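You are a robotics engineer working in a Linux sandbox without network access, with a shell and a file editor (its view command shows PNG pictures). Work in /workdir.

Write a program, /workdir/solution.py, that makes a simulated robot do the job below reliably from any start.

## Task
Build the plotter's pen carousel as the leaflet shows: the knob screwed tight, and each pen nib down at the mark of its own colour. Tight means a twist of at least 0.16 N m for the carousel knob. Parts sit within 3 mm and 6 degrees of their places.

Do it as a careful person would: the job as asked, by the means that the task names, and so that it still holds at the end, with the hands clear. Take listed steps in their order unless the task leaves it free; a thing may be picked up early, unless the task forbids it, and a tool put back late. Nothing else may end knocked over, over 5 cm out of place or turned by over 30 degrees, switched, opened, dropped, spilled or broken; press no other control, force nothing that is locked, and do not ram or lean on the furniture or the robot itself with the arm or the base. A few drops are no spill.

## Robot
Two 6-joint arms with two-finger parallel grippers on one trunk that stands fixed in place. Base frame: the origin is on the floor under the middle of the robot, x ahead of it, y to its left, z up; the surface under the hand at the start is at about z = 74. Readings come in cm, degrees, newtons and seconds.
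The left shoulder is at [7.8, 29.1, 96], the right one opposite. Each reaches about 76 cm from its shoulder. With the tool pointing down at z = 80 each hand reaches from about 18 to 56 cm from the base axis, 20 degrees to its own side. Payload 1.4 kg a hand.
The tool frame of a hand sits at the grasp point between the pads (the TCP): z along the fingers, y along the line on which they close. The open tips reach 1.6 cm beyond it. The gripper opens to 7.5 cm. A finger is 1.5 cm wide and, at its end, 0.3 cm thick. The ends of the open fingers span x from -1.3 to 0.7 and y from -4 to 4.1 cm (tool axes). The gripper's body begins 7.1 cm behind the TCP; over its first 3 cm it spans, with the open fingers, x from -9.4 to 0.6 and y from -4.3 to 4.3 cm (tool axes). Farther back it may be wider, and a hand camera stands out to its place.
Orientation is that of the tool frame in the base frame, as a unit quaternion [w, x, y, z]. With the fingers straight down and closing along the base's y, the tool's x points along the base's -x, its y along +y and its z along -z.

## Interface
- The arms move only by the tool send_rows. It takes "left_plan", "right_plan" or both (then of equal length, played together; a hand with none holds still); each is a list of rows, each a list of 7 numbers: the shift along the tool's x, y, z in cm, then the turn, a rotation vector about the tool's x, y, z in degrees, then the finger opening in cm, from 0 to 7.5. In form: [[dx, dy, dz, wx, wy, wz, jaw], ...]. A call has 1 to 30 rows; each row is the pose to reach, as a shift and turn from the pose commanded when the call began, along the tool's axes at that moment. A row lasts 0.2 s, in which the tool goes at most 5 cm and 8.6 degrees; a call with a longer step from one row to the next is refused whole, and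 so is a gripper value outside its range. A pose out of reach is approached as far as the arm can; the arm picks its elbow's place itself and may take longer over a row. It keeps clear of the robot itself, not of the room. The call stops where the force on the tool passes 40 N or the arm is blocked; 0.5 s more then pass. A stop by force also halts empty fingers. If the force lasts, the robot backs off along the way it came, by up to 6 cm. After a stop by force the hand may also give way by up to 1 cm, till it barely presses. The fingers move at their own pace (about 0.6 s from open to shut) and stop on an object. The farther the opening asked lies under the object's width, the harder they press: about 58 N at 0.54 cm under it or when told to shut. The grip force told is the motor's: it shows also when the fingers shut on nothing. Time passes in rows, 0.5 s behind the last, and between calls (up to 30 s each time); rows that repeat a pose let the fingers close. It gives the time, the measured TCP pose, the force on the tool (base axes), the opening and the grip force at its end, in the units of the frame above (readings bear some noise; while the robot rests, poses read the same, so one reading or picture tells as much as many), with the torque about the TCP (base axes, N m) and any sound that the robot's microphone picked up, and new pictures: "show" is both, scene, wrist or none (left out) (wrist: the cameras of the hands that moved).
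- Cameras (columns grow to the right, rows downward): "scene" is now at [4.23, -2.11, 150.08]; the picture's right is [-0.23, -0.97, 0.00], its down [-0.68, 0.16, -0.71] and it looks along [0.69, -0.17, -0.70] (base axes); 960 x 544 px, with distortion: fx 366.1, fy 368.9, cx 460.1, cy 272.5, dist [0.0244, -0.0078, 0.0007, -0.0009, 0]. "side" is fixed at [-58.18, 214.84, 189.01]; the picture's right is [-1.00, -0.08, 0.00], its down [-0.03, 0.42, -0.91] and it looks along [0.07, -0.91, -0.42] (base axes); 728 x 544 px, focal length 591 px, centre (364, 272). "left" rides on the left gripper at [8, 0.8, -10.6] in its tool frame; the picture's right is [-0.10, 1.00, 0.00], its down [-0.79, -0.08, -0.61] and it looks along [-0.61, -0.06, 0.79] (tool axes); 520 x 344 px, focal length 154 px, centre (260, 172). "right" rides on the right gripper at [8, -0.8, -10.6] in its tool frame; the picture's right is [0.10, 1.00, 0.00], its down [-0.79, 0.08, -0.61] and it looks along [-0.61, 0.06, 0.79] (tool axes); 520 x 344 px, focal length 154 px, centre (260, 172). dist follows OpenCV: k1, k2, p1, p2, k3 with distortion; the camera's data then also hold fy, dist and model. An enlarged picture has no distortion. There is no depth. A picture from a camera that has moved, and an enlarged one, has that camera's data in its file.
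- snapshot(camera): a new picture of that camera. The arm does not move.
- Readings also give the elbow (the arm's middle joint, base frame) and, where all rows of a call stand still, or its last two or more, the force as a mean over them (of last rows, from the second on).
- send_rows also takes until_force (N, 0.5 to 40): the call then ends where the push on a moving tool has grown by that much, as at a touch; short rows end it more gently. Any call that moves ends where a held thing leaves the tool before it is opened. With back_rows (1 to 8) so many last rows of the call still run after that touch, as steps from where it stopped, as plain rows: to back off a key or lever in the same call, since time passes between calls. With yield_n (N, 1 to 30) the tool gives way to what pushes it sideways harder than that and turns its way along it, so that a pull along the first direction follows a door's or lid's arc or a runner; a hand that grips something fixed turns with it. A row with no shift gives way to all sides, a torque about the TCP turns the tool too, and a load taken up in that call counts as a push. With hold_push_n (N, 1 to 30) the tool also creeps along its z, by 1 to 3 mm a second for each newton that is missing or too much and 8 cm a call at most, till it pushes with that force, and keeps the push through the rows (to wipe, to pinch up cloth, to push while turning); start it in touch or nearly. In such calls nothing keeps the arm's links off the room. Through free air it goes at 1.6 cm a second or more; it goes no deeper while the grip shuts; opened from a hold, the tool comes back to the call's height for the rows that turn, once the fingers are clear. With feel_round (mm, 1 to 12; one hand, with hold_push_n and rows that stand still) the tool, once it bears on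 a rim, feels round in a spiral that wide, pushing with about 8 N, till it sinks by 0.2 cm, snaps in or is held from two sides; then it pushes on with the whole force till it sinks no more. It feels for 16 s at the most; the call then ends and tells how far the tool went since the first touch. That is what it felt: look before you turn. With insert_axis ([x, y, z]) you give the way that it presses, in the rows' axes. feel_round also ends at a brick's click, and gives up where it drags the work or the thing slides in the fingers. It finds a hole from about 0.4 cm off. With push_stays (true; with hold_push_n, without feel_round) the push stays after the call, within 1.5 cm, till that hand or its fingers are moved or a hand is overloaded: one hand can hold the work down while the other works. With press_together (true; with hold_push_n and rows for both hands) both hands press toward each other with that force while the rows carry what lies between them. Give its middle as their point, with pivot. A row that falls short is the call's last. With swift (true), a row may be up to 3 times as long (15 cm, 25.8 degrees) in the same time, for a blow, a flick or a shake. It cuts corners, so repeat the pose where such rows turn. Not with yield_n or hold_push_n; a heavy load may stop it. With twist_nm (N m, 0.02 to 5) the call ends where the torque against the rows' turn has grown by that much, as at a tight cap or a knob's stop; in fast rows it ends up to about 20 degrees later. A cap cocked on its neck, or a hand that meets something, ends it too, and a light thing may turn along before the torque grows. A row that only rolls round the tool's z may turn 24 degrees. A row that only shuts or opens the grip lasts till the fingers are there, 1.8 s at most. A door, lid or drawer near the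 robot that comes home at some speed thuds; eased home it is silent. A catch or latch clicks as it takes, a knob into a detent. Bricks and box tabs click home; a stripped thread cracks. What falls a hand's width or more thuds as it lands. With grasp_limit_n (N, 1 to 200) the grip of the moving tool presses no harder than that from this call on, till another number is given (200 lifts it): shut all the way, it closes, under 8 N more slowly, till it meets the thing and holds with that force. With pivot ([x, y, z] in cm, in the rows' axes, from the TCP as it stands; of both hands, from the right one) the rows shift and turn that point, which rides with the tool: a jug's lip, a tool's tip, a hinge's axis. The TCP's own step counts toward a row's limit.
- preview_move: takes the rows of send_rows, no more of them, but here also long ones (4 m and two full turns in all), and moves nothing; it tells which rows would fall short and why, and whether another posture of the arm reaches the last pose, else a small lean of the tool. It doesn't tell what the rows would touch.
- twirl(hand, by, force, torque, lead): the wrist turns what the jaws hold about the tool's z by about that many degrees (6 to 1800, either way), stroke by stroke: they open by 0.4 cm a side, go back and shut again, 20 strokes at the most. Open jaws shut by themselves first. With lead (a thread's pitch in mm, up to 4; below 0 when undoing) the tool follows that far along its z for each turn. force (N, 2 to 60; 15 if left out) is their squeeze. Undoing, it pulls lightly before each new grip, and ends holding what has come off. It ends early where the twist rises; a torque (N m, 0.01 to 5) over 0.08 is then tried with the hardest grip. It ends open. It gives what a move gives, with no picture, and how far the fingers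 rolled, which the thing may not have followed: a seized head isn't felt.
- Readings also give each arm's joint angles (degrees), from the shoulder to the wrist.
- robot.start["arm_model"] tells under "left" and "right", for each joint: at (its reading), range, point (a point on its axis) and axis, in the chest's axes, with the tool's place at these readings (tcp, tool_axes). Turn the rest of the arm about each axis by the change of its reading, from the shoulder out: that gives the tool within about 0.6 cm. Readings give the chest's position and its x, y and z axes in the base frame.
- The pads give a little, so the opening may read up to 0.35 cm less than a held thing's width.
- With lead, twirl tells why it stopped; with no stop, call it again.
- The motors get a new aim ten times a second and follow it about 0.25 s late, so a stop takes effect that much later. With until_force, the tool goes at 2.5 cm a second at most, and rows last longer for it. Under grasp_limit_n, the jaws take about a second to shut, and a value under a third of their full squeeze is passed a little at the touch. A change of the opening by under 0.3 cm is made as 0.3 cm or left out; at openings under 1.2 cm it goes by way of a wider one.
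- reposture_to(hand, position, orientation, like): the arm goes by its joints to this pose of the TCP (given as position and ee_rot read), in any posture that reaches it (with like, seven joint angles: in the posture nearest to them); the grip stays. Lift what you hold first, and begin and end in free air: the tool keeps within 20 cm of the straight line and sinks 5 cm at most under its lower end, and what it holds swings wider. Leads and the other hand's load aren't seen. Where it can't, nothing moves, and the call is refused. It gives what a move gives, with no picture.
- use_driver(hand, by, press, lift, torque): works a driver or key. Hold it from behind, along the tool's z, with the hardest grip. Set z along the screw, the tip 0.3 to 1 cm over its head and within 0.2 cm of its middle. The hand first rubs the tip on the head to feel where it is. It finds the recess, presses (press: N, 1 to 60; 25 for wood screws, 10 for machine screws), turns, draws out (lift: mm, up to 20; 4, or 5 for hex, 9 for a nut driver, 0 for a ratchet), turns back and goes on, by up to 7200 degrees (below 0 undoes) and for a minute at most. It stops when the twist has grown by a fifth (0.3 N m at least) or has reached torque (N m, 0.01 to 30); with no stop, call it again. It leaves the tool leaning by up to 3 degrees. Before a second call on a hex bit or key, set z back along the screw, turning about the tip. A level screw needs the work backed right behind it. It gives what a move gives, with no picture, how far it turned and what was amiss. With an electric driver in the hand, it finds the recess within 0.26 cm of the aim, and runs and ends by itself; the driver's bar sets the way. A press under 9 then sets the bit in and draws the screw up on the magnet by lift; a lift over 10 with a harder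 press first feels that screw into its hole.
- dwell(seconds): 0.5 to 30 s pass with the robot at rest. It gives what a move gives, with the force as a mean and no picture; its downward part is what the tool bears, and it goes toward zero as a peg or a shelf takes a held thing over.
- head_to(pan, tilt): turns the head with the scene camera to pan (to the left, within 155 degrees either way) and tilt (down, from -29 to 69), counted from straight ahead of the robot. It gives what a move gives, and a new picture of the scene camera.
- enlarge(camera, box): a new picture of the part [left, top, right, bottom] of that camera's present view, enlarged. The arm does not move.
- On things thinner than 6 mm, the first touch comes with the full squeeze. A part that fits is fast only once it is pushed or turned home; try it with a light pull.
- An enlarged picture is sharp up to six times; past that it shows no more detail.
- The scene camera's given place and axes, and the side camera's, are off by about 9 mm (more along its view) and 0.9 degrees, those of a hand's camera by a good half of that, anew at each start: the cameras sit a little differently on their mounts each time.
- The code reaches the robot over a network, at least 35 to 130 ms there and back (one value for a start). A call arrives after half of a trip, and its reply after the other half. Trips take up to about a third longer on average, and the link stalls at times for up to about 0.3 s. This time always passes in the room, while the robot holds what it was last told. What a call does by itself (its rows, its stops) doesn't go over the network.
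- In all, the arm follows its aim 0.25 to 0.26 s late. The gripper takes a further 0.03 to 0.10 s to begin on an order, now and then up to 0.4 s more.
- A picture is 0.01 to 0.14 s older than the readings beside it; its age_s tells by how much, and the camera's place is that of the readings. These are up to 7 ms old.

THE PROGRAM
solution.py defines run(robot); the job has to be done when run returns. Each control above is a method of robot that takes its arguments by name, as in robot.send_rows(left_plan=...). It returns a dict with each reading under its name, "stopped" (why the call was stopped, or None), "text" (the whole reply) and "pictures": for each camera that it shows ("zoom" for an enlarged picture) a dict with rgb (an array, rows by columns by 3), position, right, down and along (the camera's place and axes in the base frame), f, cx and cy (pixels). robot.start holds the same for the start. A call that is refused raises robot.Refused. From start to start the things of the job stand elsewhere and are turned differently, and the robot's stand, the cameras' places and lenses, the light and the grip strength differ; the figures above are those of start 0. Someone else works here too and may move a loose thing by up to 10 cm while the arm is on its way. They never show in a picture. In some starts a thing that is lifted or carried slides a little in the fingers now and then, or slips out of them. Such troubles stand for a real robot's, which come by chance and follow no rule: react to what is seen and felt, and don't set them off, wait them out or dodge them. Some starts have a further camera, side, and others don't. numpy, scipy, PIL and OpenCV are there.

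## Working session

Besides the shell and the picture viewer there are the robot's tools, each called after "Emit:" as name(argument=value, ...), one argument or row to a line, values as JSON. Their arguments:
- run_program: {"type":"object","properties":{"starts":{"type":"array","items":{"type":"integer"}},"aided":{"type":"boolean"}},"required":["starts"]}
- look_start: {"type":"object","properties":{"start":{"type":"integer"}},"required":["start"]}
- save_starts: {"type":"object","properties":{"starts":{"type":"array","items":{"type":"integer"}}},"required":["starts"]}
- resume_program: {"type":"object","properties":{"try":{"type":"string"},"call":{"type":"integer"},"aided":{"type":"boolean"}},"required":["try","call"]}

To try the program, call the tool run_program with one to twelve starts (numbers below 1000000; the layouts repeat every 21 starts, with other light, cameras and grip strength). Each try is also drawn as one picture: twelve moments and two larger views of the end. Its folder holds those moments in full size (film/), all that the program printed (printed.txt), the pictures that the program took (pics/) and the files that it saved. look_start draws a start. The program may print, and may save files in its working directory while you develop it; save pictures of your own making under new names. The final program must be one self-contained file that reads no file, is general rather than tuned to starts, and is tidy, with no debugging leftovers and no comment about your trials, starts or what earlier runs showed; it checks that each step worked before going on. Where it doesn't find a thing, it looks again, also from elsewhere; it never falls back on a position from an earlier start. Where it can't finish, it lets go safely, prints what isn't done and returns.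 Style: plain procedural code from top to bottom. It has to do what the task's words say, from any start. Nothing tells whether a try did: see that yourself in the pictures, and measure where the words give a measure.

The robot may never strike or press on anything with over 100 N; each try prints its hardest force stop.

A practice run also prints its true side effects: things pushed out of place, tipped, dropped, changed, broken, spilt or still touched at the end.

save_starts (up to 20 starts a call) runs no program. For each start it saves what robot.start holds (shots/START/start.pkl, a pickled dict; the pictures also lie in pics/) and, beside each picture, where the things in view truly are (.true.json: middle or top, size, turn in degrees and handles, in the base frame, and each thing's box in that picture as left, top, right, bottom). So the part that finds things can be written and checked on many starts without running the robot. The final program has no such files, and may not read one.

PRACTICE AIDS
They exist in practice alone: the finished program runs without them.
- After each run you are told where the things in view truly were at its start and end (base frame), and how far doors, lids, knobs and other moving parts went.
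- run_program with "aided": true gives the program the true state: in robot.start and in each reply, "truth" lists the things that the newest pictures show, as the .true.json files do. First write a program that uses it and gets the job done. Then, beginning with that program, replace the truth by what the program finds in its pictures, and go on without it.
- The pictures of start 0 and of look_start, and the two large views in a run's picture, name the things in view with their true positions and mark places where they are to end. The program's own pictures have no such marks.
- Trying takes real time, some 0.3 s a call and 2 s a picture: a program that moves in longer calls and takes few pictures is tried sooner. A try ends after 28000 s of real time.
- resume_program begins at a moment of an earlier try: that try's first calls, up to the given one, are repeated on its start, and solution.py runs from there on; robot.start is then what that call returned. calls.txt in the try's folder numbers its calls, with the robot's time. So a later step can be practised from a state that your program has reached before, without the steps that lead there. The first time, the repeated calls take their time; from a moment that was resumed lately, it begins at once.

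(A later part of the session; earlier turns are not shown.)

```bash
cd /workdir && cat src/b_vision.py
```

```text
# ------------------------------------------------------- fitting to pictures
# A scene maps the names of things to their poses.

def prepare(shot, view):
    """A picture with its camera's pose, ready for fitting."""
    rgb = shot["rgb"].astype(np.float32)
    return {"rgb": cv2.GaussianBlur(rgb, (0, 0), .7), "grey": table_grey(rgb), "view": view, "f": shot["f"],
            "centre": np.array([shot["cx"], shot["cy"]]), "size": np.array(rgb.shape[1::-1]),
            "free": np.ones(rgb.shape[:2], np.uint8), "maps": {}}


def project(picture, points):
    local = apply(inv(picture["view"]), points)
    return picture["centre"] + picture["f"] * local[..., :2] / local[..., 2:].clip(.5)


def ray(picture, pixel):
    way = picture["view"][:3, :3] @ [*((pixel - picture["centre"]) / picture["f"]), 1]
    return way / norm(way)


def sample(image, pixels):
    pixels = np.atleast_2d(pixels - .5).astype(np.float32)
    grid = pixels.reshape(len(pixels), -1, 2)
    values = cv2.remap(image, grid[..., 0], grid[..., 1], cv2.INTER_LINEAR,
                       borderMode=cv2.BORDER_REPLICATE)
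    return values.reshape(pixels.shape[:-1] + image.shape[2:])


def paint_out(mask, pixels, value, margin=0):
    outline = cv2.convexHull(pixels.clip(-5000, 5000).astype(np.int32))
    cv2.fillConvexPoly(mask, outline, value)
    if margin:
        cv2.polylines(mask, [outline], True, value, 2 * margin)


def grain(picture, scale):
    """The edges' directions, as cosine and sine of the double angle, at a reduced scale."""
    if scale not in picture["maps"]:
        image = cv2.resize(picture["rgb"], None, fx=1 / scale, fy=1 / scale,
                           interpolation=cv2.INTER_AREA)
        image = cv2.GaussianBlur(image, (0, 0), 1.2)
        dx, dy = (cv2.Sobel(image, cv2.CV_32F, *order) / 8 for order in ((1, 0), (0, 1)))
        xx, yy, xy = (dx * dx).sum(2), (dy * dy).sum(2), (dx * dy).sum(2)
        picture["maps"][scale] = np.dstack([xx - yy, 2 * xy]) / (xx + yy + 12)[..., None]
    return picture["maps"][scale]


def doubled(normals):
    return np.stack([normals[:, 0] ** 2 - normals[:, 1] ** 2, 2 * normals[:, 0] * normals[:, 1]], 1)


def visible_edges(picture, scene, names):
    """Points on the edges that show of the first named thing and the disc, with pixels and normals."""
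    eye, edges = picture["view"][:3, 3], []
    names = [name for name in names if name in (names[0], "disc")]
    for name in names:
        form, place = shape_of(name), scene[name]
        local_eye = apply(inv(place), eye)
        local = np.vstack([form["edges"], *(in_outline(bevel, local_eye) for bevel in form["bevels"]),
                           *(flank for wall in form["walls"] for flank in flanks(wall, local_eye))])
        edges.append(np.hstack([apply(place, local[:, :3]), local[:, 3:] @ place[:3, :3].T]))
    edges = np.vstack(edges)
    pixels = project(picture, edges[:, :3])
    edges = edges[((pixels > 3) & (pixels < picture["size"] - 3)).all(1)]
    for name, place in scene.items():
        edges = edges[~hidden_by(name, place, edges[:, :3], eye, -.03 if name in names else .03)]
    pixels = project(picture, edges[:, :3])
    shown = picture["free"][pixels[:, 1].astype(int), pixels[:, 0].astype(int)] > 0
    edges, pixels = edges[shown], pixels[shown]
    along = project(picture, edges[:, :3] + .01 * edges[:, 3:]) - pixels
    along /= norm(along, axis=1, keepdims=True) + 1e-12
    return edges[:, :3], pixels, np.stack([-along[:, 1], along[:, 0]], 1)


def nearest_edges(picture, pixels, normals, spread):
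    """How far along each normal the likeliest edge lies, and how clear it is."""
    steps = np.arange(-3 * spread - 1, 3 * spread + 1.01, .5)
    lines = pixels[:, None] + normals[:, None] * steps[:, None]
    along = (normals[:, ::-1] * (-1, 1))[:, None]
    profile = sum(sample(picture["rgb"], lines + side * along) for side in (-1.5, 0, 1.5)) / 3
    slope, steps = norm(profile[:, 2:] - profile[:, :-2], axis=2), steps[2:-2]
    before, here, after = slope[:, :-2], slope[:, 1:-1], slope[:, 2:]
    merit = (here >= after) * (here > before) * here / (here + 12) * np.exp(-.5 * (steps / spread) ** 2)
    best = np.arange(len(pixels)), merit.argmax(1)
    before, here, after = before[best], here[best], after[best]
    vertex = .5 * (before - after) / np.minimum(before - 2 * here + after, -1e-6)
    offsets = steps[best[1]] + .5 * vertex.clip(-.5, .5)
    direction = sample(grain(picture, 1), pixels + normals * offsets[:, None])
    parallel = (direction * doubled(normals)).sum(1) / (norm(direction, axis=1) + 1e-6)
    return offsets, (merit[best] > 0) * here ** 2 / (here ** 2 + 40) * parallel.clip(0)


def moved(scene, names, change):
    return {name: change @ place if name in names else place for name, place in scene.items()}


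def refine(picture, scene, names, spread, slack):
    """The move of the named things that lays their edges on the picture's, and its score.

    Slack is how far they may plausibly have turned and shifted."""
    pivot, change = middle(names[0], scene[names[0]]), np.eye(4)
    axes, prior = picture["view"][:3, :3], np.repeat(slack, 3) ** -2.0
    for spread in np.geomspace(spread, 1, 6).tolist() + [1]:
        points, pixels, normals = visible_edges(picture, moved(scene, names, change), names)
        if len(points) < 15:
            return change, 0.0
        offsets, clarity = nearest_edges(picture, pixels, normals, spread)
        local, centre = apply(inv(picture["view"]), points), apply(change, pivot)
        inward = -(normals * local[:, :2]).sum(1) / local[:, 2]
        pull = np.column_stack([normals, inward]) * picture["f"] / local[:, 2:] @ axes.T
        effect = np.hstack([np.radians(np.cross(points - centre, pull)), pull])
        so_far, step = np.hstack([turn_vector(change[:3, :3]), centre - pivot]), np.zeros(6)
        for _ in range(5):
            misses = offsets - effect @ step
            weights = clarity / (1 + (misses / (.7 * spread)) ** 2) ** 2 / spread ** 2
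            step = np.linalg.solve(effect.T @ (effect * weights[:, None]) + np.diag(prior),
                                   effect.T @ (weights * offsets) - prior * so_far)
        change = shift(step[3:]) @ about(turn(step[:3]), centre) @ change
    matched = normals.T @ (normals * (clarity * np.exp(-.5 * misses ** 2))[:, None])
    return change, np.sqrt(abs(np.linalg.det(matched)) / np.linalg.det(normals.T @ normals + 5 * np.eye(2)))


def slide(picture, scene, names, reach, scale):
    """The shift across the view, up to reach, at which the outline matches best, and its score."""
    points, pixels, normals = visible_edges(picture, scene, names)
    if len(points) < 15:
        return np.eye(4), 0.0
    per_cm = picture["f"] / apply(inv(picture["view"]), points)[:, 2].mean() / scale
    span = int(reach * per_cm) + 1
    field = np.pad(grain(picture, scale), ((span, span + 1), (span, span + 1), (0, 0)))
    total = np.zeros((2 * span + 1, 2 * span + 1), np.float32)
    for (u, v), (a, b) in zip((pixels / scale).astype(int), doubled(normals).astype(np.float32)):
        window = field[v:v + 2 * span + 1, u:u + 2 * span + 1]
        total += a * window[..., 0] + b * window[..., 1]
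    if names[0] in PENS:
        field = np.pad(colour_map(picture, names[0], scale), (span, span + 1))
        caps = project(picture, apply(scene[names[0]], CAP)).clip(0, picture["size"] - 1)
        total *= .4 + .6 * np.mean([field[v:v + 2 * span + 1, u:u + 2 * span + 1]
                                    for u, v in (caps / scale).astype(int)], 0)
    across = (np.array(cv2.minMaxLoc(total)[3]) - span) / per_cm
    return shift(picture["view"][:3, :2] @ across), total.max() / (len(points) + 30)


def locate(picture, scene, names, guesses, reach, slack):
    """Tries each guessed move of the named things; gives the best fit and its score."""
    extent = np.ptp(project(picture, hull(names[0], scene[names[0]])), axis=0).max()
    scale = int(np.clip(round(extent / 110), 1, 4))
    rough = []
    for guess in guesses:
        across, score = slide(picture, moved(scene, names, guess), names, reach, scale)
        rough.append((score, across @ guess))
    fits = []
    for _, start in sorted(rough, key=lambda entry: -entry[0])[:3 + len(rough) // 30]:
        change, score = refine(picture, moved(scene, names, start), names, 2.5 * scale, slack)
        fits.append((change @ start, score))
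    return max(fits, key=lambda fit: fit[1])


def polish(picture, scene, names, change, score):
    """Nudges a fit off edges that lie close beside the right ones, as long as that improves it."""
    for _ in range(3):
        point = middle(names[0], change @ scene[names[0]])
        way, (right, down) = point - picture["view"][:3, 3], picture["view"][:3, :2].T
        nudges = [shift(sign * step) for step in (.09 * right, .09 * down, .035 * way) for sign in (-1, 1)]
        nudges += [about(turn(angle * axis), point) for axis in (right, down) for angle in (-4, 4)]
        fits = [(nudge @ change, *refine(picture, moved(scene, names, nudge @ change), names, 1.5, (4, .6)))
                for nudge in nudges]
        start, step, better = max(fits, key=lambda fit: fit[2])
        if better < score + .015:
            break
        change, score = step @ start, better
    return change, score


def likeness(rgb, grey, colour):
    """How much pixels look like a colour, from 0 to 1, given the table's grey."""
    rgb = rgb / grey
    brightest, dimmest = rgb.max(-1) + 1e-3, rgb.min(-1)
    if colour == "black":
        return ((.7 - brightest) / .25).clip(0, 1) * (brightest - dimmest < .1)
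    miss = ((rgb / brightest[..., None] - TINT[colour]) ** 2).sum(-1)
    return np.exp(-miss / .035) * (brightest / .35).clip(0, 1)


def table_grey(rgb):
    rgb = rgb[::4, ::4].reshape(-1, 3)
    plain = rgb[(rgb.min(1) > .8 * rgb.max(1)) & (rgb.min(1) > 75)]
    return np.median(plain, 0) if len(plain) > 50 else np.full(3, 140.0)


def colour_map(picture, colour, scale):
    if (colour, scale) not in picture["maps"]:
        image = np.sqrt(likeness(picture["rgb"], picture["grey"], colour))
        picture["maps"][colour, scale] = cv2.resize(image, None, fx=1 / scale, fy=1 / scale,
                                                    interpolation=cv2.INTER_AREA)
    return picture["maps"][colour, scale]


def colour_match(picture, points, colour):
    colours = sample(picture["rgb"], project(picture, points))
    return likeness(colours, picture["grey"], colour).mean()


def marks_match(picture, place):
    """How well the base's coloured marks agree with a pose of it."""
    return np.mean([colour_match(picture, apply(place, [(*polar(6.1, mark_angle(colour) + off), 1.4)
                                                        for off in (-7, 0, 7)]), colour)
                    for colour in MARKS])


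def cap_shows(picture, place, colour):
    """Whether a pen's cap has that colour rather than another."""
    matches = {other: colour_match(picture, apply(place, CAP), other) for other in PENS}
    return matches[colour] >= max(.12, *matches.values())


def attitudes(name):
    """The ways in which a part may be standing, leaning or lying."""
    tilts = {"base": (), "disc": ((8, 6), (22, 10)), "tube": ((20, 8), (55, 12), (90, 20)),
             "knob": ((20, 6), (65, 16), (90, 16), (160, 6), (180, 1))}.get(name, ((25, 10), (60, 20), (92, 30)))
    leans = [np.eye(3)] + [turn([*polar(tilt, 360 * i / count), 0]) for tilt, count in tilts for i in range(count)]
    spins = np.arange(0, 45, 7.5) if name in ("base", "disc") else [0]
    return [lean @ spin(angle) for lean in leans for angle in spins]


def best_spin(picture, place):
    """The number of eighths of a turn that brings the base's marks into line."""
    return max(range(8), key=lambda i: marks_match(picture, place @ pose(spin(45 * i))))


def rested(picture, name, place, floor):
    """Slides a pose along the line of sight until the part rests on a floor."""
    way = middle(name, place) - picture["view"][:3, 3]
    return shift(way * (floor - hull(name, place)[:, 2].min()) / way[2]) @ place


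def recognise(picture, scene, names, point, rotations):
    """The pose of a part, with what sits on it, whose look-alike shows near a point, and its score."""
    name = names[0]
    anchor = np.array(CAP[2] if name in PENS else shape_of(name)["middle"])
    places = [rested(picture, name, pose(rotation, point - rotation @ anchor), TABLE + floor)
              for rotation in rotations for floor in ((1.5, 5) if name in PENS else (.5,))]
    scene = moved(scene, names, places[0] @ inv(scene[name]))
    change, score = locate(picture, scene, names, [place @ inv(places[0]) for place in places],
                           4 if name == "base" else 2, (10, 2))
    if .25 < score < .55:
        change, score = polish(picture, scene, names, change, score)
    place = change @ places[0]
    if name == "base":
        place = place @ pose(spin(45 * best_spin(picture, place)))
        score *= marks_match(picture, place) > .3
    elif name == "disc":
        place = max((place, place @ pose(spin(45))),
                    key=lambda p: refine(picture, {**scene, name: p}, names, 1, (1, .1))[1])
    elif name == "tube" and place[2, 2] < 0:
        place = place @ about(turn([180, 0, 0]), SHAPES["tube"]["middle"])
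    elif name in PENS:
        score *= cap_shows(picture, place, name)
    return refine(picture, moved(scene, names, place @ inv(places[0])), names, 2, (10, 1.5))[0] @ place, score


def at_level(picture, pixel, z):
    eye, way = picture["view"][:3, 3], ray(picture, pixel)
    return eye + way * (z - eye[2]) / min(way[2], -.05)


def blobs(image, size):
    """How much each pixel is the middle of a bright spot of that size."""
    dy, dx = np.gradient(cv2.GaussianBlur(image.astype(np.float32), (0, 0), size))
    (yy, xy), xx = np.gradient(dy), np.gradient(dx, axis=1)
    return -(xx + yy) / 2 - np.hypot((xx - yy) / 2, xy)


def candidates(picture, scene, name, area):
    """The pixels within an area that look most like a part, best first."""
    rgb, grey = picture["rgb"], picture["grey"]
    per_cm = picture["f"] / norm(at_level(picture, picture["size"] / 2, TABLE) - picture["view"][:3, 3])
    size = per_cm * {"base": 4.5, "disc": 3.5, "tube": 1, "knob": 1.1}.get(name, .7)
    light = np.log(rgb / grey + .1)
    if name == "base":
        heat = np.prod([cv2.GaussianBlur(likeness(rgb, grey, colour), (0, 0), size)
                        for colour in ("red", "yellow", "green", "blue")], 0)
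    elif name in TINT:
        heat = blobs(likeness(rgb, grey, name), size)
    else:
        heat = blobs(light.max(2) + light.min(2) if name == "knob" else -light.max(2), size)
    weight = np.zeros(heat.shape, np.float32)
    paint_out(weight, project(picture, area), 1)
    for other, place in scene.items():
        if "rack" not in other:
            paint_out(weight, project(picture, hull(other, place)), .1, int(.5 * per_cm))
    heat = heat * weight * picture["free"]
    for _ in range(14 if name == "tube" else 6):
        _, peak, _, pixel = cv2.minMaxLoc(heat)
        if peak <= 0:
            return
        yield np.array(pixel) + .5
        cv2.circle(heat, pixel, int(2.5 * per_cm + size), 0, -1)
```

```bash
cd /workdir && cat src/c_robot.py
```

```text
# --------------------------------------------------------------- the robot

state = {}      # the robot, its lenses, the head's view and its last overview
readings = {}   # the robot's newest readings
arms = {}       # for each hand: its calibration, its jaw and what it holds
scene = {}      # where each thing is
seated = []     # the base and the parts that sit on it
by_head = set()  # the things that only the head's camera has placed so far

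SHOULDER = {hand: np.array([6, 30 * SIDE[hand], 96]) for hand in HANDS}
PAD = np.array([0, 0, .9])      # the point between the fingertips that takes a part
FINGER = [(.55, 1.55, .3), (-.55, 1.55, .3), (-1.5, .6, .4), (.6, -.4, .6), (-2.6, -.9, .6),
          (.6, -3.4, 1.9), (-5.6, -3.5, .6), (.6, -6, 2.8), (-9.4, -5.4, 1), (-9.4, -7, 2.8)]


def call(control, **arguments):
    reply = getattr(state["robot"], control)(**arguments)
    readings.update(reply)
    follow_hands()
    return reply


def follow_hands():
    for hand, arm in arms.items():
        if arm["held"]:
            scene[arm["held"]] = tool_pose(hand) @ arm["hold"]


def read_pose(hand):
    w, x, y, z = readings[hand + "_ee_rot"]
    return pose(Rotation.from_quat([x, y, z, w]).as_matrix(), readings[hand + "_position"])


def tool_pose(hand):
    """Where the tool is: its reading, with the error that its camera has shown."""
    return rise(-arms[hand]["sag"]) @ read_pose(hand) @ pose(arms[hand]["twist"])


def as_read(hand, goal):
    return rise(arms[hand]["sag"]) @ goal @ pose(arms[hand]["twist"].T)


def correct_tool(hand, change):
    true, read = change @ tool_pose(hand), read_pose(hand)
    arms[hand].update(sag=read[2, 3] - true[2, 3], twist=read[:3, :3].T @ true[:3, :3])
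    follow_hands()


def correct_head(error):
    """Shifts the head's views sideways, with all that they alone have placed."""
    change = shift(error * (1, 1, 0))
    state["head error"] = change @ state["head error"]
    state["overview"]["view"] = change @ state["overview"]["view"]
    scene.update(moved(scene, by_head, change))


def pointing(heading, pitch):
    """A tool that points down, its fingertips pitched toward the heading."""
    return spin(heading) @ turn([0, 180 - pitch, 0])


def from_shoulder(hand, point):
    return (point - SHOULDER[hand])[:2]


def outward(hand, point):
    return bearing(from_shoulder(hand, point))


def aside(hand, goal):
    """How far the tool is turned away from the arm's own direction."""
    return (bearing(goal[:3, 1]) - 90 - outward(hand, goal[:3, 3]) + 180) % 360 - 180


def arc(hand, start, end, shares):
    """Poses on the way from one to another, going round the arm's shoulder."""
    sweep, roll = outward(hand, end[:3, 3]) - outward(hand, start[:3, 3]), aside(hand, end) - aside(hand, start)

    def swung(place, share):
        return about(spin(share * sweep), SHOULDER[hand]) @ about(spin(share * roll), place[:3, 3]) @ place

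    return [swung(blend(start, swung(end, -1), share), share) for share in shares]


def reachable(hand, goal):
    """Whether the arm can take a pose, clear of the trunk and with some travel to spare."""
    goal = as_read(hand, goal)
    wrist = apply(goal, (-4.4, 0, -16.63)) - SHOULDER[hand]
    if min(norm(from_shoulder(hand, goal[:3, 3])) - 24, norm(wrist[:2]) - 19.5,
           norm((wrist + SHOULDER[hand])[:2]) - 23) < 0:
        return False
    local = spin(-bearing(wrist)) @ goal[:3, :3]
    pitch = np.degrees(np.arctan2(local[0, 2], local[2, 2])) % 360
    local = turn([0, -pitch, 0]) @ local
    sway = np.degrees(np.arctan2(-local[1, 2], local[2, 2]))
    roll = bearing((turn([-sway, 0, 0]) @ local)[:, 0])
    up, out = np.array([wrist[2], norm(wrist[:2]) - 2]) - polar(7.4, pitch)
    span = np.hypot(up, out)
    bend = np.degrees(np.arccos(np.clip((span ** 2 - 26.4 ** 2 - 25.22 ** 2) / (2 * 26.4 * 25.22), -1, 1)))
    shoulder = bearing((up, out)) - bearing((26.4, 0) + polar(25.22, bend))
    flex = pitch - shoulder - bend - 13.76
    return span < 51 and bend < 155 and shoulder > -80 and max(abs(flex), abs(sway), abs(roll) - 30) < 83


def within_reach(hand, goal):
    """A pose on the way, drawn toward the shoulder or away from it as far as the arm needs."""
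    away = np.array([*polar(1, outward(hand, goal[:3, 3])), 0])
    options = (shift(away * step) @ goal for step in sorted(np.arange(-8, 8, .5), key=abs))
    return next((option for option in options if reachable(hand, option)), goal)


def finger_points(jaw, sides=(-1, 1)):
    return np.array([(x, side * (jaw / 2 + out), z)
                     for side in sides for x, z, thick in FINGER for out in (0, thick)])


def camera_points(hand):
    """The corners of the hand's camera and points on its stalk, in the tool's frame."""
    cube = [(a, b, c - 1.25) for a in (-1.25, 0, 1.25) for b in (-1.25, 1.25) for c in (-1.25, 1.25)]
    cube = apply(arms[hand]["mount"], cube)
    return np.vstack([cube, np.linspace((-1.4, 0, -12), cube.mean(0), 7)])


def clearance(points, ignore, grow=0.0):
    """The least distance of the points from the things on the table and the tote to their left."""
    room = np.full(points.shape[:-1], 99.0)
    for name, place in scene.items():
        if name not in ignore:
            room = np.minimum(room, distance_to(name, place, points, grow))
    if "left rack" in scene:
        beside = scene["left rack"][1, 3] + 15 - points[..., 1]
        room = np.minimum(room, np.maximum(beside, points[..., 2] - TABLE - 7))
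    return room.min(-1)


def room_for(hand, goal, jaw, ignore):
    """The room round the fingers and the camera with the tool at a pose."""
    fingers, camera = apply(goal, finger_points(jaw)), apply(goal, camera_points(hand))
    racks = [name for name in scene if "rack" in name]
    return min(clearance(fingers, ignore + racks) + .5, clearance(fingers + UP * 2, ignore) + .5,
               clearance(camera, ignore), camera[:, 2].min() - TABLE)


def glide(hand, goals, jaw=None, stride=3.0, **options):
    """Moves the tool through the poses, starting and ending gently; tells what stopped it."""
    arm, path, last = arms[hand], [], tool_pose(hand)
    arm["jaw"] = arm["jaw"] if jaw is None else jaw
    for goal in goals:
        way = arc(hand, last, goal, np.linspace(0, 1, 9))
        distance, angle = 8 * np.max([gap(*piece) for piece in zip(way, way[1:])], 0)
        count = int(np.ceil(max(distance / stride, angle / 5.2)))
        path += arc(hand, last, goal, (1 - np.cos(np.linspace(0, np.pi, count + 1)[1:])) / 2)
        last = goal
    path, origin = path + [last], read_pose(hand)
    for first in range(0, len(path), 30):
        steps = [inv(origin) @ as_read(hand, place) for place in path[first:first + 30]]
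        rows = [[*step[:3, 3].tolist(), *turn_vector(step[:3, :3]).tolist(), float(arm["jaw"])]
                for step in steps]
        reply = call("send_rows", **{hand + "_plan": rows}, **options)
        origin = origin @ steps[-1]
        if reply["stopped"] or gap(read_pose(hand), origin)[0] > 3.5:
            return reply["stopped"] or "it fell short"
    return None


def move(hand, *goals, **options):
    stopped = glide(hand, goals, **options)
    if stopped:
        raise RuntimeError(f"the {hand} hand did not get there: {stopped}")


def settle(hand, goal, **options):
    """Moves the tool to a pose and takes up what the soft joints leave over."""
    for _ in range(3):
        move(hand, goal, **options)
        distance, angle = gap(tool_pose(hand), goal)
        if distance < .15 and angle < .7:
            return


def fly(hand, goal, jaw=None):
    """Moves the tool to a pose by the lowest way that clears all the things."""
    start, arm = tool_pose(hand), arms[hand]
    body = [finger_points(7.5), finger_points(readings[hand + "_opening"]), camera_points(hand)]
    if arm["held"]:
        body.append(hull(arm["held"], arm["hold"]))
    for level in min(start[2, 3], goal[2, 3]) + np.arange(0, 20, 1.5):
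        ends = [within_reach(hand, rise(level - end[2, 3]) @ end) if level > end[2, 3] else end
                for end in (start, goal)]
        swept = np.vstack([apply(place, np.vstack(body)) for place in arc(hand, *ends, np.linspace(0, 1, 40))])
        if clearance(swept, [arm["held"]], 1.2) > 1.8 and swept[:, 2].min() > TABLE + 1.5:
            break
    if level > start[2, 3]:
        move(hand, ends[0])
    move(hand, ends[1], goal, jaw=jaw)


def set_jaw(hand, jaw, **options):
    arms[hand]["jaw"] = jaw
    call("send_rows", **{hand + "_plan": [[0, 0, 0, 0, 0, 0, float(jaw)]] * 3}, **options)


def park(hand):
    goal = pose(pointing(55 * SIDE[hand], 10), (22, 54 * SIDE[hand], 100))
    if gap(tool_pose(hand), goal)[0] > 5:
        fly(hand, goal)


def travel(hand, goal, jaw=None):
    """Takes the other hand out of the way, and this one to a pose."""
    park("left" if hand == "right" else "right")
    fly(hand, goal, jaw)


# ----------------------------------------------------------------- looking

def title(name):
    return name + " pen" if name in PENS else name


def camera_view(shot):
    axes = np.stack([shot["right"], shot["down"], shot["along"]], 1)
    return pose(Rotation.from_matrix(axes).as_matrix(), shot["position"])


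def photograph(camera, points, margin):
    """An enlarged picture that holds the points, with a margin round them."""
    view = state["head error"] @ state["head"] if camera == "scene" else tool_pose(camera) @ arms[camera]["mount"]
    lens = dict(state["lenses"][camera], view=view)
    pixels, size = project(lens, points).clip(0, lens["size"]), lens["size"]
    spare = margin * lens["f"] / norm(points - view[:3, 3], axis=1).min()
    half = size * np.clip(((np.ptp(pixels, axis=0) / 2 + spare) / size).max(), 1 / 12, .5)
    centre = ((pixels.min(0) + pixels.max(0)) / 2).clip(half, size - half)
    box = np.hstack([centre - half, centre + half]).round().astype(int).tolist()
    picture = prepare(call("enlarge", camera=camera, box=box)["pictures"]["zoom"], view)
    if camera != "scene":
        for side in (-1, 1):
            finger = apply(tool_pose(camera), finger_points(readings[camera + "_opening"], [side]))
            paint_out(picture["free"], project(picture, finger), 0, 3)
    return picture


def depth_guesses(picture, point, depths):
    way = point - picture["view"][:3, 3]
    return [shift(way / norm(way) * depth) for depth in depths]


def look_at(hand, names, reach, turns=((0, 0, 0),)):
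    """The move of the named things to where a hand's camera sees them, and its score."""
    name, place = names[0], scene[names[0]]
    picture, point = photograph(hand, hull(name, place), reach + .3), middle(name, place)
    steps = int(min(reach, 2.5) / .8)
    spins = [turn(place[:3, 2] * angle) for angle in ((0, 10, -10) if name == "knob" else (0,))]
    guesses = [deeper @ about(turn(vector) @ spun, point) for vector in turns for spun in spins
               for deeper in depth_guesses(picture, point, .8 * np.arange(-steps, steps + 1))]
    change, score = locate(picture, scene, names, guesses, reach, (4, reach))
    if .2 < score < .62:
        change, score = polish(picture, scene, names, change, score)
    if name in PENS:
        score *= cap_shows(picture, change @ place, name)
    elif name == "base" and reach > 2:
        score *= best_spin(picture, change @ place) == 0
    return change, score


def calibrate_camera(hand):
    """Finds from the fingertips how the hand's camera sits on its mount."""
    for x, y, heading in ((31, 18, -55), (31, 26, -80), (33, 30, 0)):
        travel(hand, pose(pointing(heading * SIDE[hand], 0), (x, y * SIDE[hand], TABLE + 13)), 7.5)
        fingers = {"fingers": tool_pose(hand)}
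        picture = photograph(hand, apply(tool_pose(hand), SHAPES["fingers"]["edges"][:, :3]), 1.4)
        picture["free"][:] = 1
        guesses = depth_guesses(picture, tool_pose(hand)[:3, 3], np.arange(-1.75, 1.8, .25))
        change, score = locate(picture, fingers, ["fingers"], guesses, 1.5, (.3, .5))
        if score > .55:
            arms[hand].update(mount=inv(tool_pose(hand)) @ inv(change) @ picture["view"], calibrated=True)
            return
    raise RuntimeError(f"the {hand} camera does not show its fingertips")


def note_sighting(names, change):
    """Moves things to where a hand has seen them. A small miss of the head's tells its error."""
    name = names[0]
    miss = middle(name, change @ scene[name]) - middle(name, scene[name])
    scene.update(moved(scene, names, change))
    if name in by_head:
        by_head.remove(name)
        if norm(miss[:2]) < (4 if name == "base" else 2):
            correct_head(miss)


def sight_base(hand, reach):
    """Looks at the carousel, which stands level on the table, and corrects the hand's pose by it."""
    change, score = look_at(hand, seated, reach)
    if score < .5:
        wider = look_at(hand, seated, 4, [(0, 0, yaw) for yaw in range(-18, 19, 6)])
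        change, score = max((change, score), wider, key=lambda fit: fit[1])
    if score < .4:
        raise RuntimeError("the base is not where it was")
    untwist = swing(change[:3, :3] @ scene["base"][:3, 2], UP)
    if reach > 1 and norm(turn_vector(change[:3, :3])) < 8:
        untwist = swing(scene["base"][:3, 2], UP) @ change[:3, :3].T
    level = about(untwist, tool_pose(hand)[:3, 3])
    level = rise(TABLE - (level @ change @ scene["base"])[2, 3]) @ level
    note_sighting(seated, level @ change)
    correct_tool(hand, level)


def sight_part(hand, name, reach):
    """Updates the place of a part, loose or held, from a hand's camera."""
    change, score = look_at(hand, [name], reach)
    if score < .45:
        leans = [(*polar(tilt, angle), 0) for tilt in (9, 20) for angle in range(0, 360, 60)]
        wider = look_at(hand, [name], reach + 2, [(0, 0, 0)] + leans)
        change, score = max((change, score), wider, key=lambda fit: fit[1])
    if score < .33:
        raise RuntimeError(f"the {title(name)} is not where it was")
    note_sighting([name], change)
    if arms[hand]["held"] == name:
        arms[hand]["hold"] = inv(tool_pose(hand)) @ scene[name]


def view_carousel(hand):
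    """Takes a hand to where its camera shows the whole carousel, and looks at it."""
    if not arms[hand]["calibrated"]:
        calibrate_camera(hand)
    centre = scene["base"][:3, 3]
    heading, back = outward(hand, centre), max(4, norm(from_shoulder(hand, centre)) - 50)
    goal = pose(pointing(heading, 25), (*(centre[:2] - polar(back, heading)), TABLE + 15))
    travel(hand, within_reach(hand, goal), 7.5)
    sight_base(hand, 3)


def view_with_free_hands():
    """Checks the free hands against the carousel, the nearer one last; gives that one."""
    free = sorted((hand for hand in HANDS if not arms[hand]["held"]),
                  key=lambda hand: -norm(from_shoulder(hand, scene["base"][:3, 3])))
    for hand in free:
        view_carousel(hand)
    return free[-1]


def resting(picture, name, place):
    """A part's pose, set on the table or in a rack where it has been seen about that low."""
    upright = place[2, 2] > .995
    floor = TABLE + (0 if name == "base" else 1.9 if name in PENS and place[2, 2] > .9 else .4)
    lowered = rested(picture, name, place, floor)
    if name == "base" or gap(place, lowered)[0] < 3:
        place = lowered
    if name == "base" or upright and name != "disc":
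        place = about(swing(place[:3, 2], UP), middle(name, place)) @ place
    return place


def close_up(camera, point, pictures):
    """A picture with a point well within it: one of those at hand, or else a new one."""
    for picture in pictures:
        if (abs(project(picture, point) / picture["size"] - .5) < (.36, .22)).all():
            return picture
    pictures.append(photograph(camera, point[None], 9))
    return pictures[-1]


def search(camera, names):
    """Looks for the named parts all over a camera's view; gives those it did not find."""
    area = np.array([(20, -72, 76), (73, -72, 76), (73, 38, 76), (20, 38, 76)], float)
    overview, pictures, missing = photograph(camera, area, 2), [], list(names)
    if camera == "scene":
        state["overview"] = overview
    for name in names:
        group = list(seated) if name == "base" else [name]
        known = {other: place for other, place in scene.items() if other not in missing + group}
        trial, best = {**known, **{part: scene.get(part, np.eye(4)) for part in group}}, (None, .4)
        rotations = [np.eye(3)] if name in PENS and "left rack" not in scene else attitudes(name)
        for pixel in candidates(overview, known, name, area):
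            point = at_level(overview, pixel, TABLE + (4 if name in PENS else 2))
            picture = close_up(camera, point, pictures)
            place, score = recognise(picture, trial, group, point, rotations)
            if score > best[1]:
                best = resting(picture, name, place), score
            if score > .47:
                break
        if best[0] is not None:
            scene.update(moved({part: trial[part] for part in group}, group, best[0] @ inv(trial[name])))
            missing.remove(name)
            (by_head.add if camera == "scene" else by_head.discard)(name)
    return missing


def survey(names):
    """Finds the named parts anew: with the head turned this way and that, then with the hands' cameras."""
    for hand in HANDS:
        park(hand)
    for pan, tilt in ((-12, 59), (-35, 55), (12, 55)):
        state["head"] = camera_view(call("head_to", pan=pan, tilt=tilt)["pictures"]["scene"])
        names = search("scene", names)
        if not names:
            return
    for hand, y in (("right", -12), ("right", -38), ("left", 10)):
        if not arms[hand]["held"]:
            point = np.array([38, y, TABLE + 24])
            travel(hand, pose(pointing(outward(hand, point), 38), point), 7.5)
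            names = search(hand, names)
            if not names:
                return
    raise RuntimeError("not found: " + ", ".join(map(title, names)))


def place_racks():
    """Each rack, with its board behind it, lies under its row of four pens."""
    feet = np.array(sorted((scene[name][:3, 3] for name in PENS), key=lambda foot: foot[1]))
    for hand, row in (("right", feet[:4]), ("left", feet[4:])):
        scene[hand + " rack"] = pose(spin(bearing(row[-1] - row[0]) - 90), (*row.mean(0)[:2], TABLE))
        by_head.add(hand + " rack")


def free_spot(wish, radius, ignore):
    """The point nearest to a wish at which the table is bare for a radius around."""
    picture = state["overview"]
    rgb = picture["rgb"] / picture["grey"]
    bare = (rgb.min(2) > .8 * rgb.max(2)) & (rgb.min(2) > .55)
    patch = np.array([(*polar(share * radius, angle), 0) for share in (.3, .7, 1) for angle in range(0, 360, 15)])
    steps = sorted(((x, y) for x in range(-8, 9) for y in range(-14, 15)), key=lambda step: np.hypot(*step))
    for step in steps:
        spot = np.array([*np.add(wish, step), TABLE])
        if (clearance(spot + patch, ignore) > 1
                and sample(bare.astype(np.float32), project(picture, spot + patch)).mean() > .85):
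            return spot
    raise RuntimeError("no free room on the table")
```

```bash
cd /workdir && cat src/d_job.py
```

```text
# ----------------------------------------------------- taking and putting down

def seat_of(name):
    """Where a part belongs in the base's frame, and how far above that it first meets the others."""
    if name in PENS:
        return (*CUPS[MARKS.index(name)], 1.5), 3.3
    return {"tube": ((0, 0, 1.4), 4.5), "disc": ((0, 0, 4.2), 1.7), "knob": ((0, 0, 6.0), 1.3)}[name]


def wide(name):
    """The jaw's opening for going round a part."""
    return min(7.5, shape_of(name)["width"] + (1.6 if name in PENS else 2.6))


def grips(hand, name):
    return abs(readings[hand + "_opening"] - shape_of(name)["width"]) < .55


def lean_of(hold):
    """The tool's pitch at which a held part stands upright."""
    return np.degrees(np.arctan2(-hold[0, 2], -hold[2, 2]))


def grasp_pose(name, rotation, square=True):
    """The tool's pose for gripping a part: turned from a rotation, if asked, till its fingers are square to it."""
    place, closing = scene[name], rotation[:, 1]
    if name == "base":
        across = max((place[:3, :3] @ spin(90 * i)[:, 0] for i in range(4)), key=closing.dot)
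    else:
        across = closing - place[:3, 2] * (closing @ place[:3, 2])
    if square:
        rotation = swing(closing, across / norm(across)) @ rotation
    goal = pose(rotation, apply(place, (0, 0, shape_of(name)["grip"])) - rotation @ PAD)
    tips = apply(goal, finger_points(wide(name)))
    return rise(max(0, hull(name, place)[:, 2].min() + .2 - tips[:, 2].min())) @ goal


def suits(name, lean):
    """Whether a part held at this lean can be seen and set in; the knob is turned about the tool."""
    return abs(lean) < {"knob": 3.5, "tube": 42}.get(name, 63)


def can_fit(hand, name, lean):
    """Whether the arm could set a part in that it holds at this lean."""
    if name == "base":
        return True
    point = apply(scene["base"], seat_of(name)[0]) + UP * shape_of(name)["grip"]
    goals = (pose(pointing(outward(hand, point) + off, lean), point) for off in (0, -40, 40))
    return suits(name, lean) and any(can_lift(hand, goal, 8) for goal in goals)


def can_lift(hand, goal, height):
    return reachable(hand, goal) and reachable(hand, rise(height) @ goal)


def plan_grasp(name):
    """The hand and the grip that take a part with the most room. A leaning tube rights itself in the grip."""
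    point, options = middle(name, scene[name]), []
    squares = (True, False) if name == "tube" and 8 < between(scene[name][:3, 2], UP) < 30 else (True,)
    pitches = (*range(-30, 35, 5), *range(35, 58, 2))
    for hand, off, pitch, square in product(HANDS, range(-84, 85, 6), pitches, squares):
        rotation = pointing(outward(hand, point) + off, pitch)
        goal = grasp_pose(name, rotation, square)
        if between(rotation[:, 1], goal[:3, 1]) < (4 if name == "base" else 28) and can_lift(hand, goal, 4.6):
            lean, room = lean_of(inv(goal) @ scene[name]), room_for(hand, goal, wide(name), [name])
            merit = (min(room, 2.2) + 2 * min(room, 1) + .6 * can_fit(hand, name, lean) + .7 * square
                     - .004 * abs(off) - .015 * abs(lean - (0 if name == "knob" else 20)))
            options.append((merit, hand, (goal[:3, :3], square)))
    if not options:
        raise RuntimeError(f"the {title(name)} is out of reach")
    return max(options, key=lambda option: option[0])[1:]


def sight(hand, name, reach):
    if name == "base":
        sight_base(hand, reach)
    else:
        sight_part(hand, name, reach)


def hover(name):
    """Looks at a part from a safe height over the best grip on it; gives the hand and the grip."""
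    hand, grip = plan_grasp(name)
    for height in range(6, 15):
        goal = within_reach(hand, rise(height) @ grasp_pose(name, *grip))
        if room_for(hand, goal, 7.5, []) > 2.2:
            break
    travel(hand, goal, 7.5)
    sight(hand, name, 3)
    return hand, grip


def reach_for(name):
    """Brings a hand's open fingers round a part, by eye; gives the hand."""
    hand, grip = hover(name)
    goal = grasp_pose(name, *grip)
    if not can_lift(hand, goal, 4.6) or room_for(hand, goal, wide(name), [name]) < 1.5:
        hand, grip = hover(name)
    settle(hand, rise(2.8) @ grasp_pose(name, *grip), jaw=wide(name), until_force=TOUCH)
    sight(hand, name, .7)
    settle(hand, rise(2.6) @ grasp_pose(name, *grip))
    settle(hand, grasp_pose(name, *grip), until_force=TOUCH)
    return hand


def take(name):
    """Grips a part and lifts it clear; gives the hand that holds it."""
    hand = reach_for(name)
    set_jaw(hand, 0, grasp_limit_n=45 if name == "base" else 30)
    if not grips(hand, name):
        raise RuntimeError(f"the fingers missed the {title(name)}")
    hold = inv(tool_pose(hand)) @ scene[name]
    arms[hand].update(held=name, hold=shift([0, -apply(hold, (0, 0, shape_of(name)["grip"]))[1], 0]) @ hold)
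    way = scene[name][:3, 2] * 4.6 if name in PENS and scene[name][2, 2] > .9 else UP * 2
    move(hand, shift(way) @ tool_pose(hand), stride=1)
    sight_part(hand, name, .8)
    return hand


def holder(name):
    return next((hand for hand in HANDS if arms[hand]["held"] == name), None)


def plan_put(hand, places, height):
    """Of several poses for the held part, the one that suits the arm best, if any does."""
    arm, options = arms[hand], []
    for place in places:
        goal = place @ inv(arm["hold"])
        if can_lift(hand, goal, height):
            room = room_for(hand, goal, shape_of(arm["held"])["width"] + 1, [arm["held"], "base"])
            if room > .55:
                options.append((min(room, 1.8) - .01 * abs(aside(hand, goal)), place))
    return max(options, key=lambda option: option[0])[1] if options else None


def all_round(position, step=6):
    return [pose(spin(angle), position) for angle in range(0, 360, step)]


def let_go(hand):
    """Opens the fingers a little and lifts them off what they held."""
    arms[hand]["held"] = None
    set_jaw(hand, min(7.5, readings[hand + "_opening"] + 1.3))
    move(hand, rise(3.5) @ tool_pose(hand), stride=1.5)


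def set_down(hand, place):
    """Lowers the held part until it bears on the table, and lets go."""
    arm = arms[hand]
    travel(hand, rise(2) @ place @ inv(arm["hold"]))
    sight_part(hand, arm["held"], .8)
    settle(hand, rise(1) @ place @ inv(arm["hold"]))
    glide(hand, [rise(-.8) @ place @ inv(arm["hold"])], stride=.3, until_force=8)
    let_go(hand)


def stage(hand):
    """Sets the held part down near the arm, so that it can be taken better: upright, or top outward."""
    arm, options = arms[hand], []
    name, hold = arm["held"], arm["hold"]
    spot = free_spot((36, {"left": 14, "right": -25}[hand]), 6, [name])
    away = np.array([*polar(1, outward(hand, spot)), 0])
    for heading in outward(hand, spot) + np.arange(-110, 111, 10):
        for pitch in [np.clip(lean_of(hold), -30, 50), *range(-30, 51, 5)]:
            place = pose(pointing(heading, pitch)) @ hold
            if place[2, 2] > .99:
                place = pose(swing(place[:3, 2], UP)) @ place
            place = shift(spot - (*middle(name, place)[:2], hull(name, place)[:, 2].min())) @ place
            goal, tilt = place @ inv(hold), between(place[:3, 2], UP)
            if can_lift(hand, goal, 4):
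                stands = tilt < 30 and name not in PENS
                merit = 200 - tilt if stands else -abs(tilt - 90) - .3 * between(place[:3, 2], away)
                room = room_for(hand, goal, wide(name), [name])
                options.append((merit + 20 * min(room, 1.5) - .02 * abs(aside(hand, goal)), place))
    if not options:
        raise RuntimeError(f"the {title(name)} cannot be set down")
    place = max(options, key=lambda option: option[0])[1]
    set_down(hand, place)
    scene[name] = place


# ------------------------------------------------------------------ the job

def bring_base():
    """Stands the base where both hands reach all of it."""
    if "base" in by_head:
        view_with_free_hands()
    spot = free_spot((35, -6), 8, ["base"])
    hand = holder("base") or take("base")
    place = plan_put(hand, all_round(spot), 2)
    if place is None:
        raise RuntimeError("the base cannot be brought nearer")
    set_down(hand, place)
    sight_base(hand, 1.5)


def misfit(name):
    """How far a part lies beside its seat, how far above it, and how far it leans."""
    away = scene[name][:3, 3] - apply(scene["base"], seat_of(name)[0])
    return norm(away[:2]), away[2], between(scene[name][:3, 2], UP)


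def is_seated(name, slack=.25):
    beside, above, lean = misfit(name)
    return beside < slack + .1 and abs(above) < slack and lean < 5


def look_again(hand, name):
    """Looks at the carousel and at a part by it; gives the part's misfit."""
    sight_base(hand, .6)
    sight_part(hand, name, .6)
    return misfit(name)


def over_seat(hand, seat, height):
    """The tool's pose that holds its part at a height over a seat."""
    return rise(height) @ scene["base"] @ seat @ inv(arms[hand]["hold"])


def plan_seat(hand):
    """The seat, turned as suits the arm best, for the held part; None if it has to be taken anew."""
    name = arms[hand]["held"]
    if not suits(name, lean_of(arms[hand]["hold"])):
        return None
    seats = all_round(seat_of(name)[0], 90 if name == "disc" else 6)
    place = plan_put(hand, [scene["base"] @ seat for seat in seats], approach(name))
    return None if place is None else inv(scene["base"]) @ place


def approach(name):
    """The height over its seat at which a part is clear of all else on the carousel."""
    return seat_of(name)[1] + (4.8 if name in PENS else 2.8)


def line_up(hand, seat):
    """Brings the held part exactly over its seat, by eye."""
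    name = arms[hand]["held"]
    height = seat_of(name)[1] + .4
    for _ in range(6):
        settle(hand, over_seat(hand, seat, height), stride=1.5)
        beside, above, lean = look_again(hand, name)
        twist = gap(scene[name], scene["base"] @ seat)[1] if name == "disc" else 0
        if beside < .08 and abs(above - height) < .25 and max(lean, twist) < 1.2:
            return


def lower(hand, seat):
    """Lowers the held part by stages; tells whether it went all the way."""
    name = arms[hand]["held"]
    entry, last = seat_of(name)[1], misfit(name)[1]
    end, force = (.8 if name == "knob" else 0), 8
    for _ in range(8):
        height = entry - .9 if last > entry - .4 else last - 1.9
        glide(hand, [over_seat(hand, seat, max(height, end - .2))], stride=.4, until_force=force)
        above = look_again(hand, name)[1]
        if above < end + .15:
            return True
        if above > last - .25:
            if force > 20 or (force > 8 and above > entry - .6):
                return False
            force += 7
        last = above
    return False


def insert(name):
    """Takes a part, anew if need be, and lowers it into its seat; gives the hand, which still grips it."""
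    for _ in range(5):
        hand = holder(name) or take(name)
        seat = plan_seat(hand)
        if seat is not None:
            break
        stage(hand)
    else:
        raise RuntimeError(f"no grip was found that suits the {title(name)}")
    travel(hand, over_seat(hand, seat, approach(name)))
    sight_base(hand, 2)
    sight_part(hand, name, .8)
    settle(hand, over_seat(hand, seat, approach(name)))
    for _ in range(3):
        line_up(hand, seat)
        if lower(hand, seat):
            return hand
        move(hand, rise(seat_of(name)[1] + .6 - misfit(name)[1]) @ tool_pose(hand), stride=.6)
        look_again(hand, name)
    raise RuntimeError(f"the {title(name)} does not go in")


def on_stud():
    beside, above, lean = misfit("knob")
    return beside < .35 and above < 1.1 and lean < 5


def tighten(hand):
    """Screws the knob down its stud, two strokes at a time, until the twist has reached the torque."""
    arms[hand]["held"] = None
    rotation = pointing(bearing(tool_pose(hand)[:3, 1]) - 90, 0)
    for _ in range(25):
        reply = call("twirl", hand=hand, by=240, lead=1.25, force=15, torque=KNOB_TORQUE)
        set_jaw(hand, wide("knob"))
        move(hand, pose(rotation, tool_pose(hand)[:3, 3]))
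        above = look_again(hand, "knob")[1]
        if not on_stud():
            raise RuntimeError("the knob came off its stud")
        if "rose to the torque" in (reply["stopped"] or "") and above < .15:
            return
        settle(hand, rise(-.25) @ grasp_pose("knob", rotation), until_force=TOUCH)
        set_jaw(hand, SHAPES["knob"]["width"] + 1)
    raise RuntimeError("the knob does not come tight")


def fit_part(name):
    """Sets a part in, lets go of it and checks that it sits in its place."""
    if name == "knob":
        hand = reach_for(name) if on_stud() and not holder(name) else insert(name)
        tighten(hand)
    elif is_seated(name) and not holder(name):
        return
    else:
        hand = insert(name)
    let_go(hand)
    look_again(hand, name)
    if not is_seated(name):
        raise RuntimeError(f"the {title(name)} does not sit in its place")


def withdraw(hand):
    """Lifts a hand out of the work, with the part that it still holds."""
    arm = arms[hand]
    if arm["held"] and not grips(hand, arm["held"]):
        arm["held"] = None
    if not arm["held"]:
        set_jaw(hand, min(7.5, readings[hand + "_opening"] + 1.3))
    if tool_pose(hand)[2, 3] < TABLE + 18:
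        glide(hand, [within_reach(hand, rise(3) @ tool_pose(hand))], stride=1)


def find_again(name):
    """After a mishap: clears the hands away and finds the carousel and the part anew."""
    for hand in HANDS:
        withdraw(hand)
    if holder("base"):
        return
    survey(["base"])
    hand = view_with_free_hands()
    if name == "base" or holder(name):
        return
    scene[name] = scene["base"] @ shift(seat_of(name)[0])
    change, score = look_at(hand, [name], 1.6)
    scene[name] = change @ scene[name]
    if score < .45 or misfit(name)[0] > 1:
        survey([name])


def do_step(name, lost=False):
    """Does one step of the leaflet, trying again after a mishap."""
    for _ in range(TRIES):
        try:
            if lost:
                find_again(name)
            if name == "base":
                bring_base()
            else:
                fit_part(name)
                seated.append(name)
            return
        except (RuntimeError, state["robot"].Refused) as trouble:
            print(f"{title(name)}: {trouble}; looking again")
            lost = True
    raise RuntimeError(f"the {title(name)} could not be set in place")


def check_pens():
    """Looks at the finished carousel from either side; gives the pens that are not seen in their cups."""
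    doubtful = list(PENS)
    for hand in HANDS[::-1]:
        if doubtful:
            view_carousel(hand)
        for name in list(doubtful):
            scene[name] = scene["base"] @ shift(seat_of(name)[0])
            change, score = look_at(hand, [name], .6)
            if score > .33 and norm(middle(name, change @ scene[name]) - middle(name, scene[name])) < .5:
                doubtful.remove(name)
    return doubtful


def clear_away(hand):
    """Sets down what a hand still holds and takes it out of the way."""
    try:
        withdraw(hand)
        if arms[hand]["held"]:
            stage(hand)
        park(hand)
    except (RuntimeError, state["robot"].Refused) as trouble:
        print(f"The {hand} hand could not be cleared away: {trouble}")


def begin(robot):
    for record in (readings, arms, scene, seated, by_head):
        record.clear()
    state.update({"robot": robot, "lenses": {}, "head error": np.eye(4)})
    readings.update(robot.start)
    seated.append("base")
    for camera in ("scene",) + HANDS:
        shot = robot.start["pictures"][camera]
        state["lenses"][camera] = prepare(shot, camera_view(shot))
    for hand in HANDS:
        arms[hand] = {"mount": inv(read_pose(hand)) @ state["lenses"][hand]["view"], "calibrated": False,
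                      "sag": 0.0, "twist": np.eye(3), "jaw": 7.5, "held": None, "hold": None}


def run(robot):
    begin(robot)
    try:
        survey(("base", "disc") + PENS + ("knob", "tube"))
        place_racks()
        for name in STEPS:
            do_step(name)
        for name in check_pens():
            seated.remove(name)
            do_step(name, lost=True)
        print("The carousel is built.")
    except (RuntimeError, robot.Refused) as trouble:
        print(f"Stopped: {trouble}.")
        print("Not done:", ", ".join(title(name) for name in STEPS if name not in seated) or "the last check")
    for hand in HANDS:
        clear_away(hand)
```

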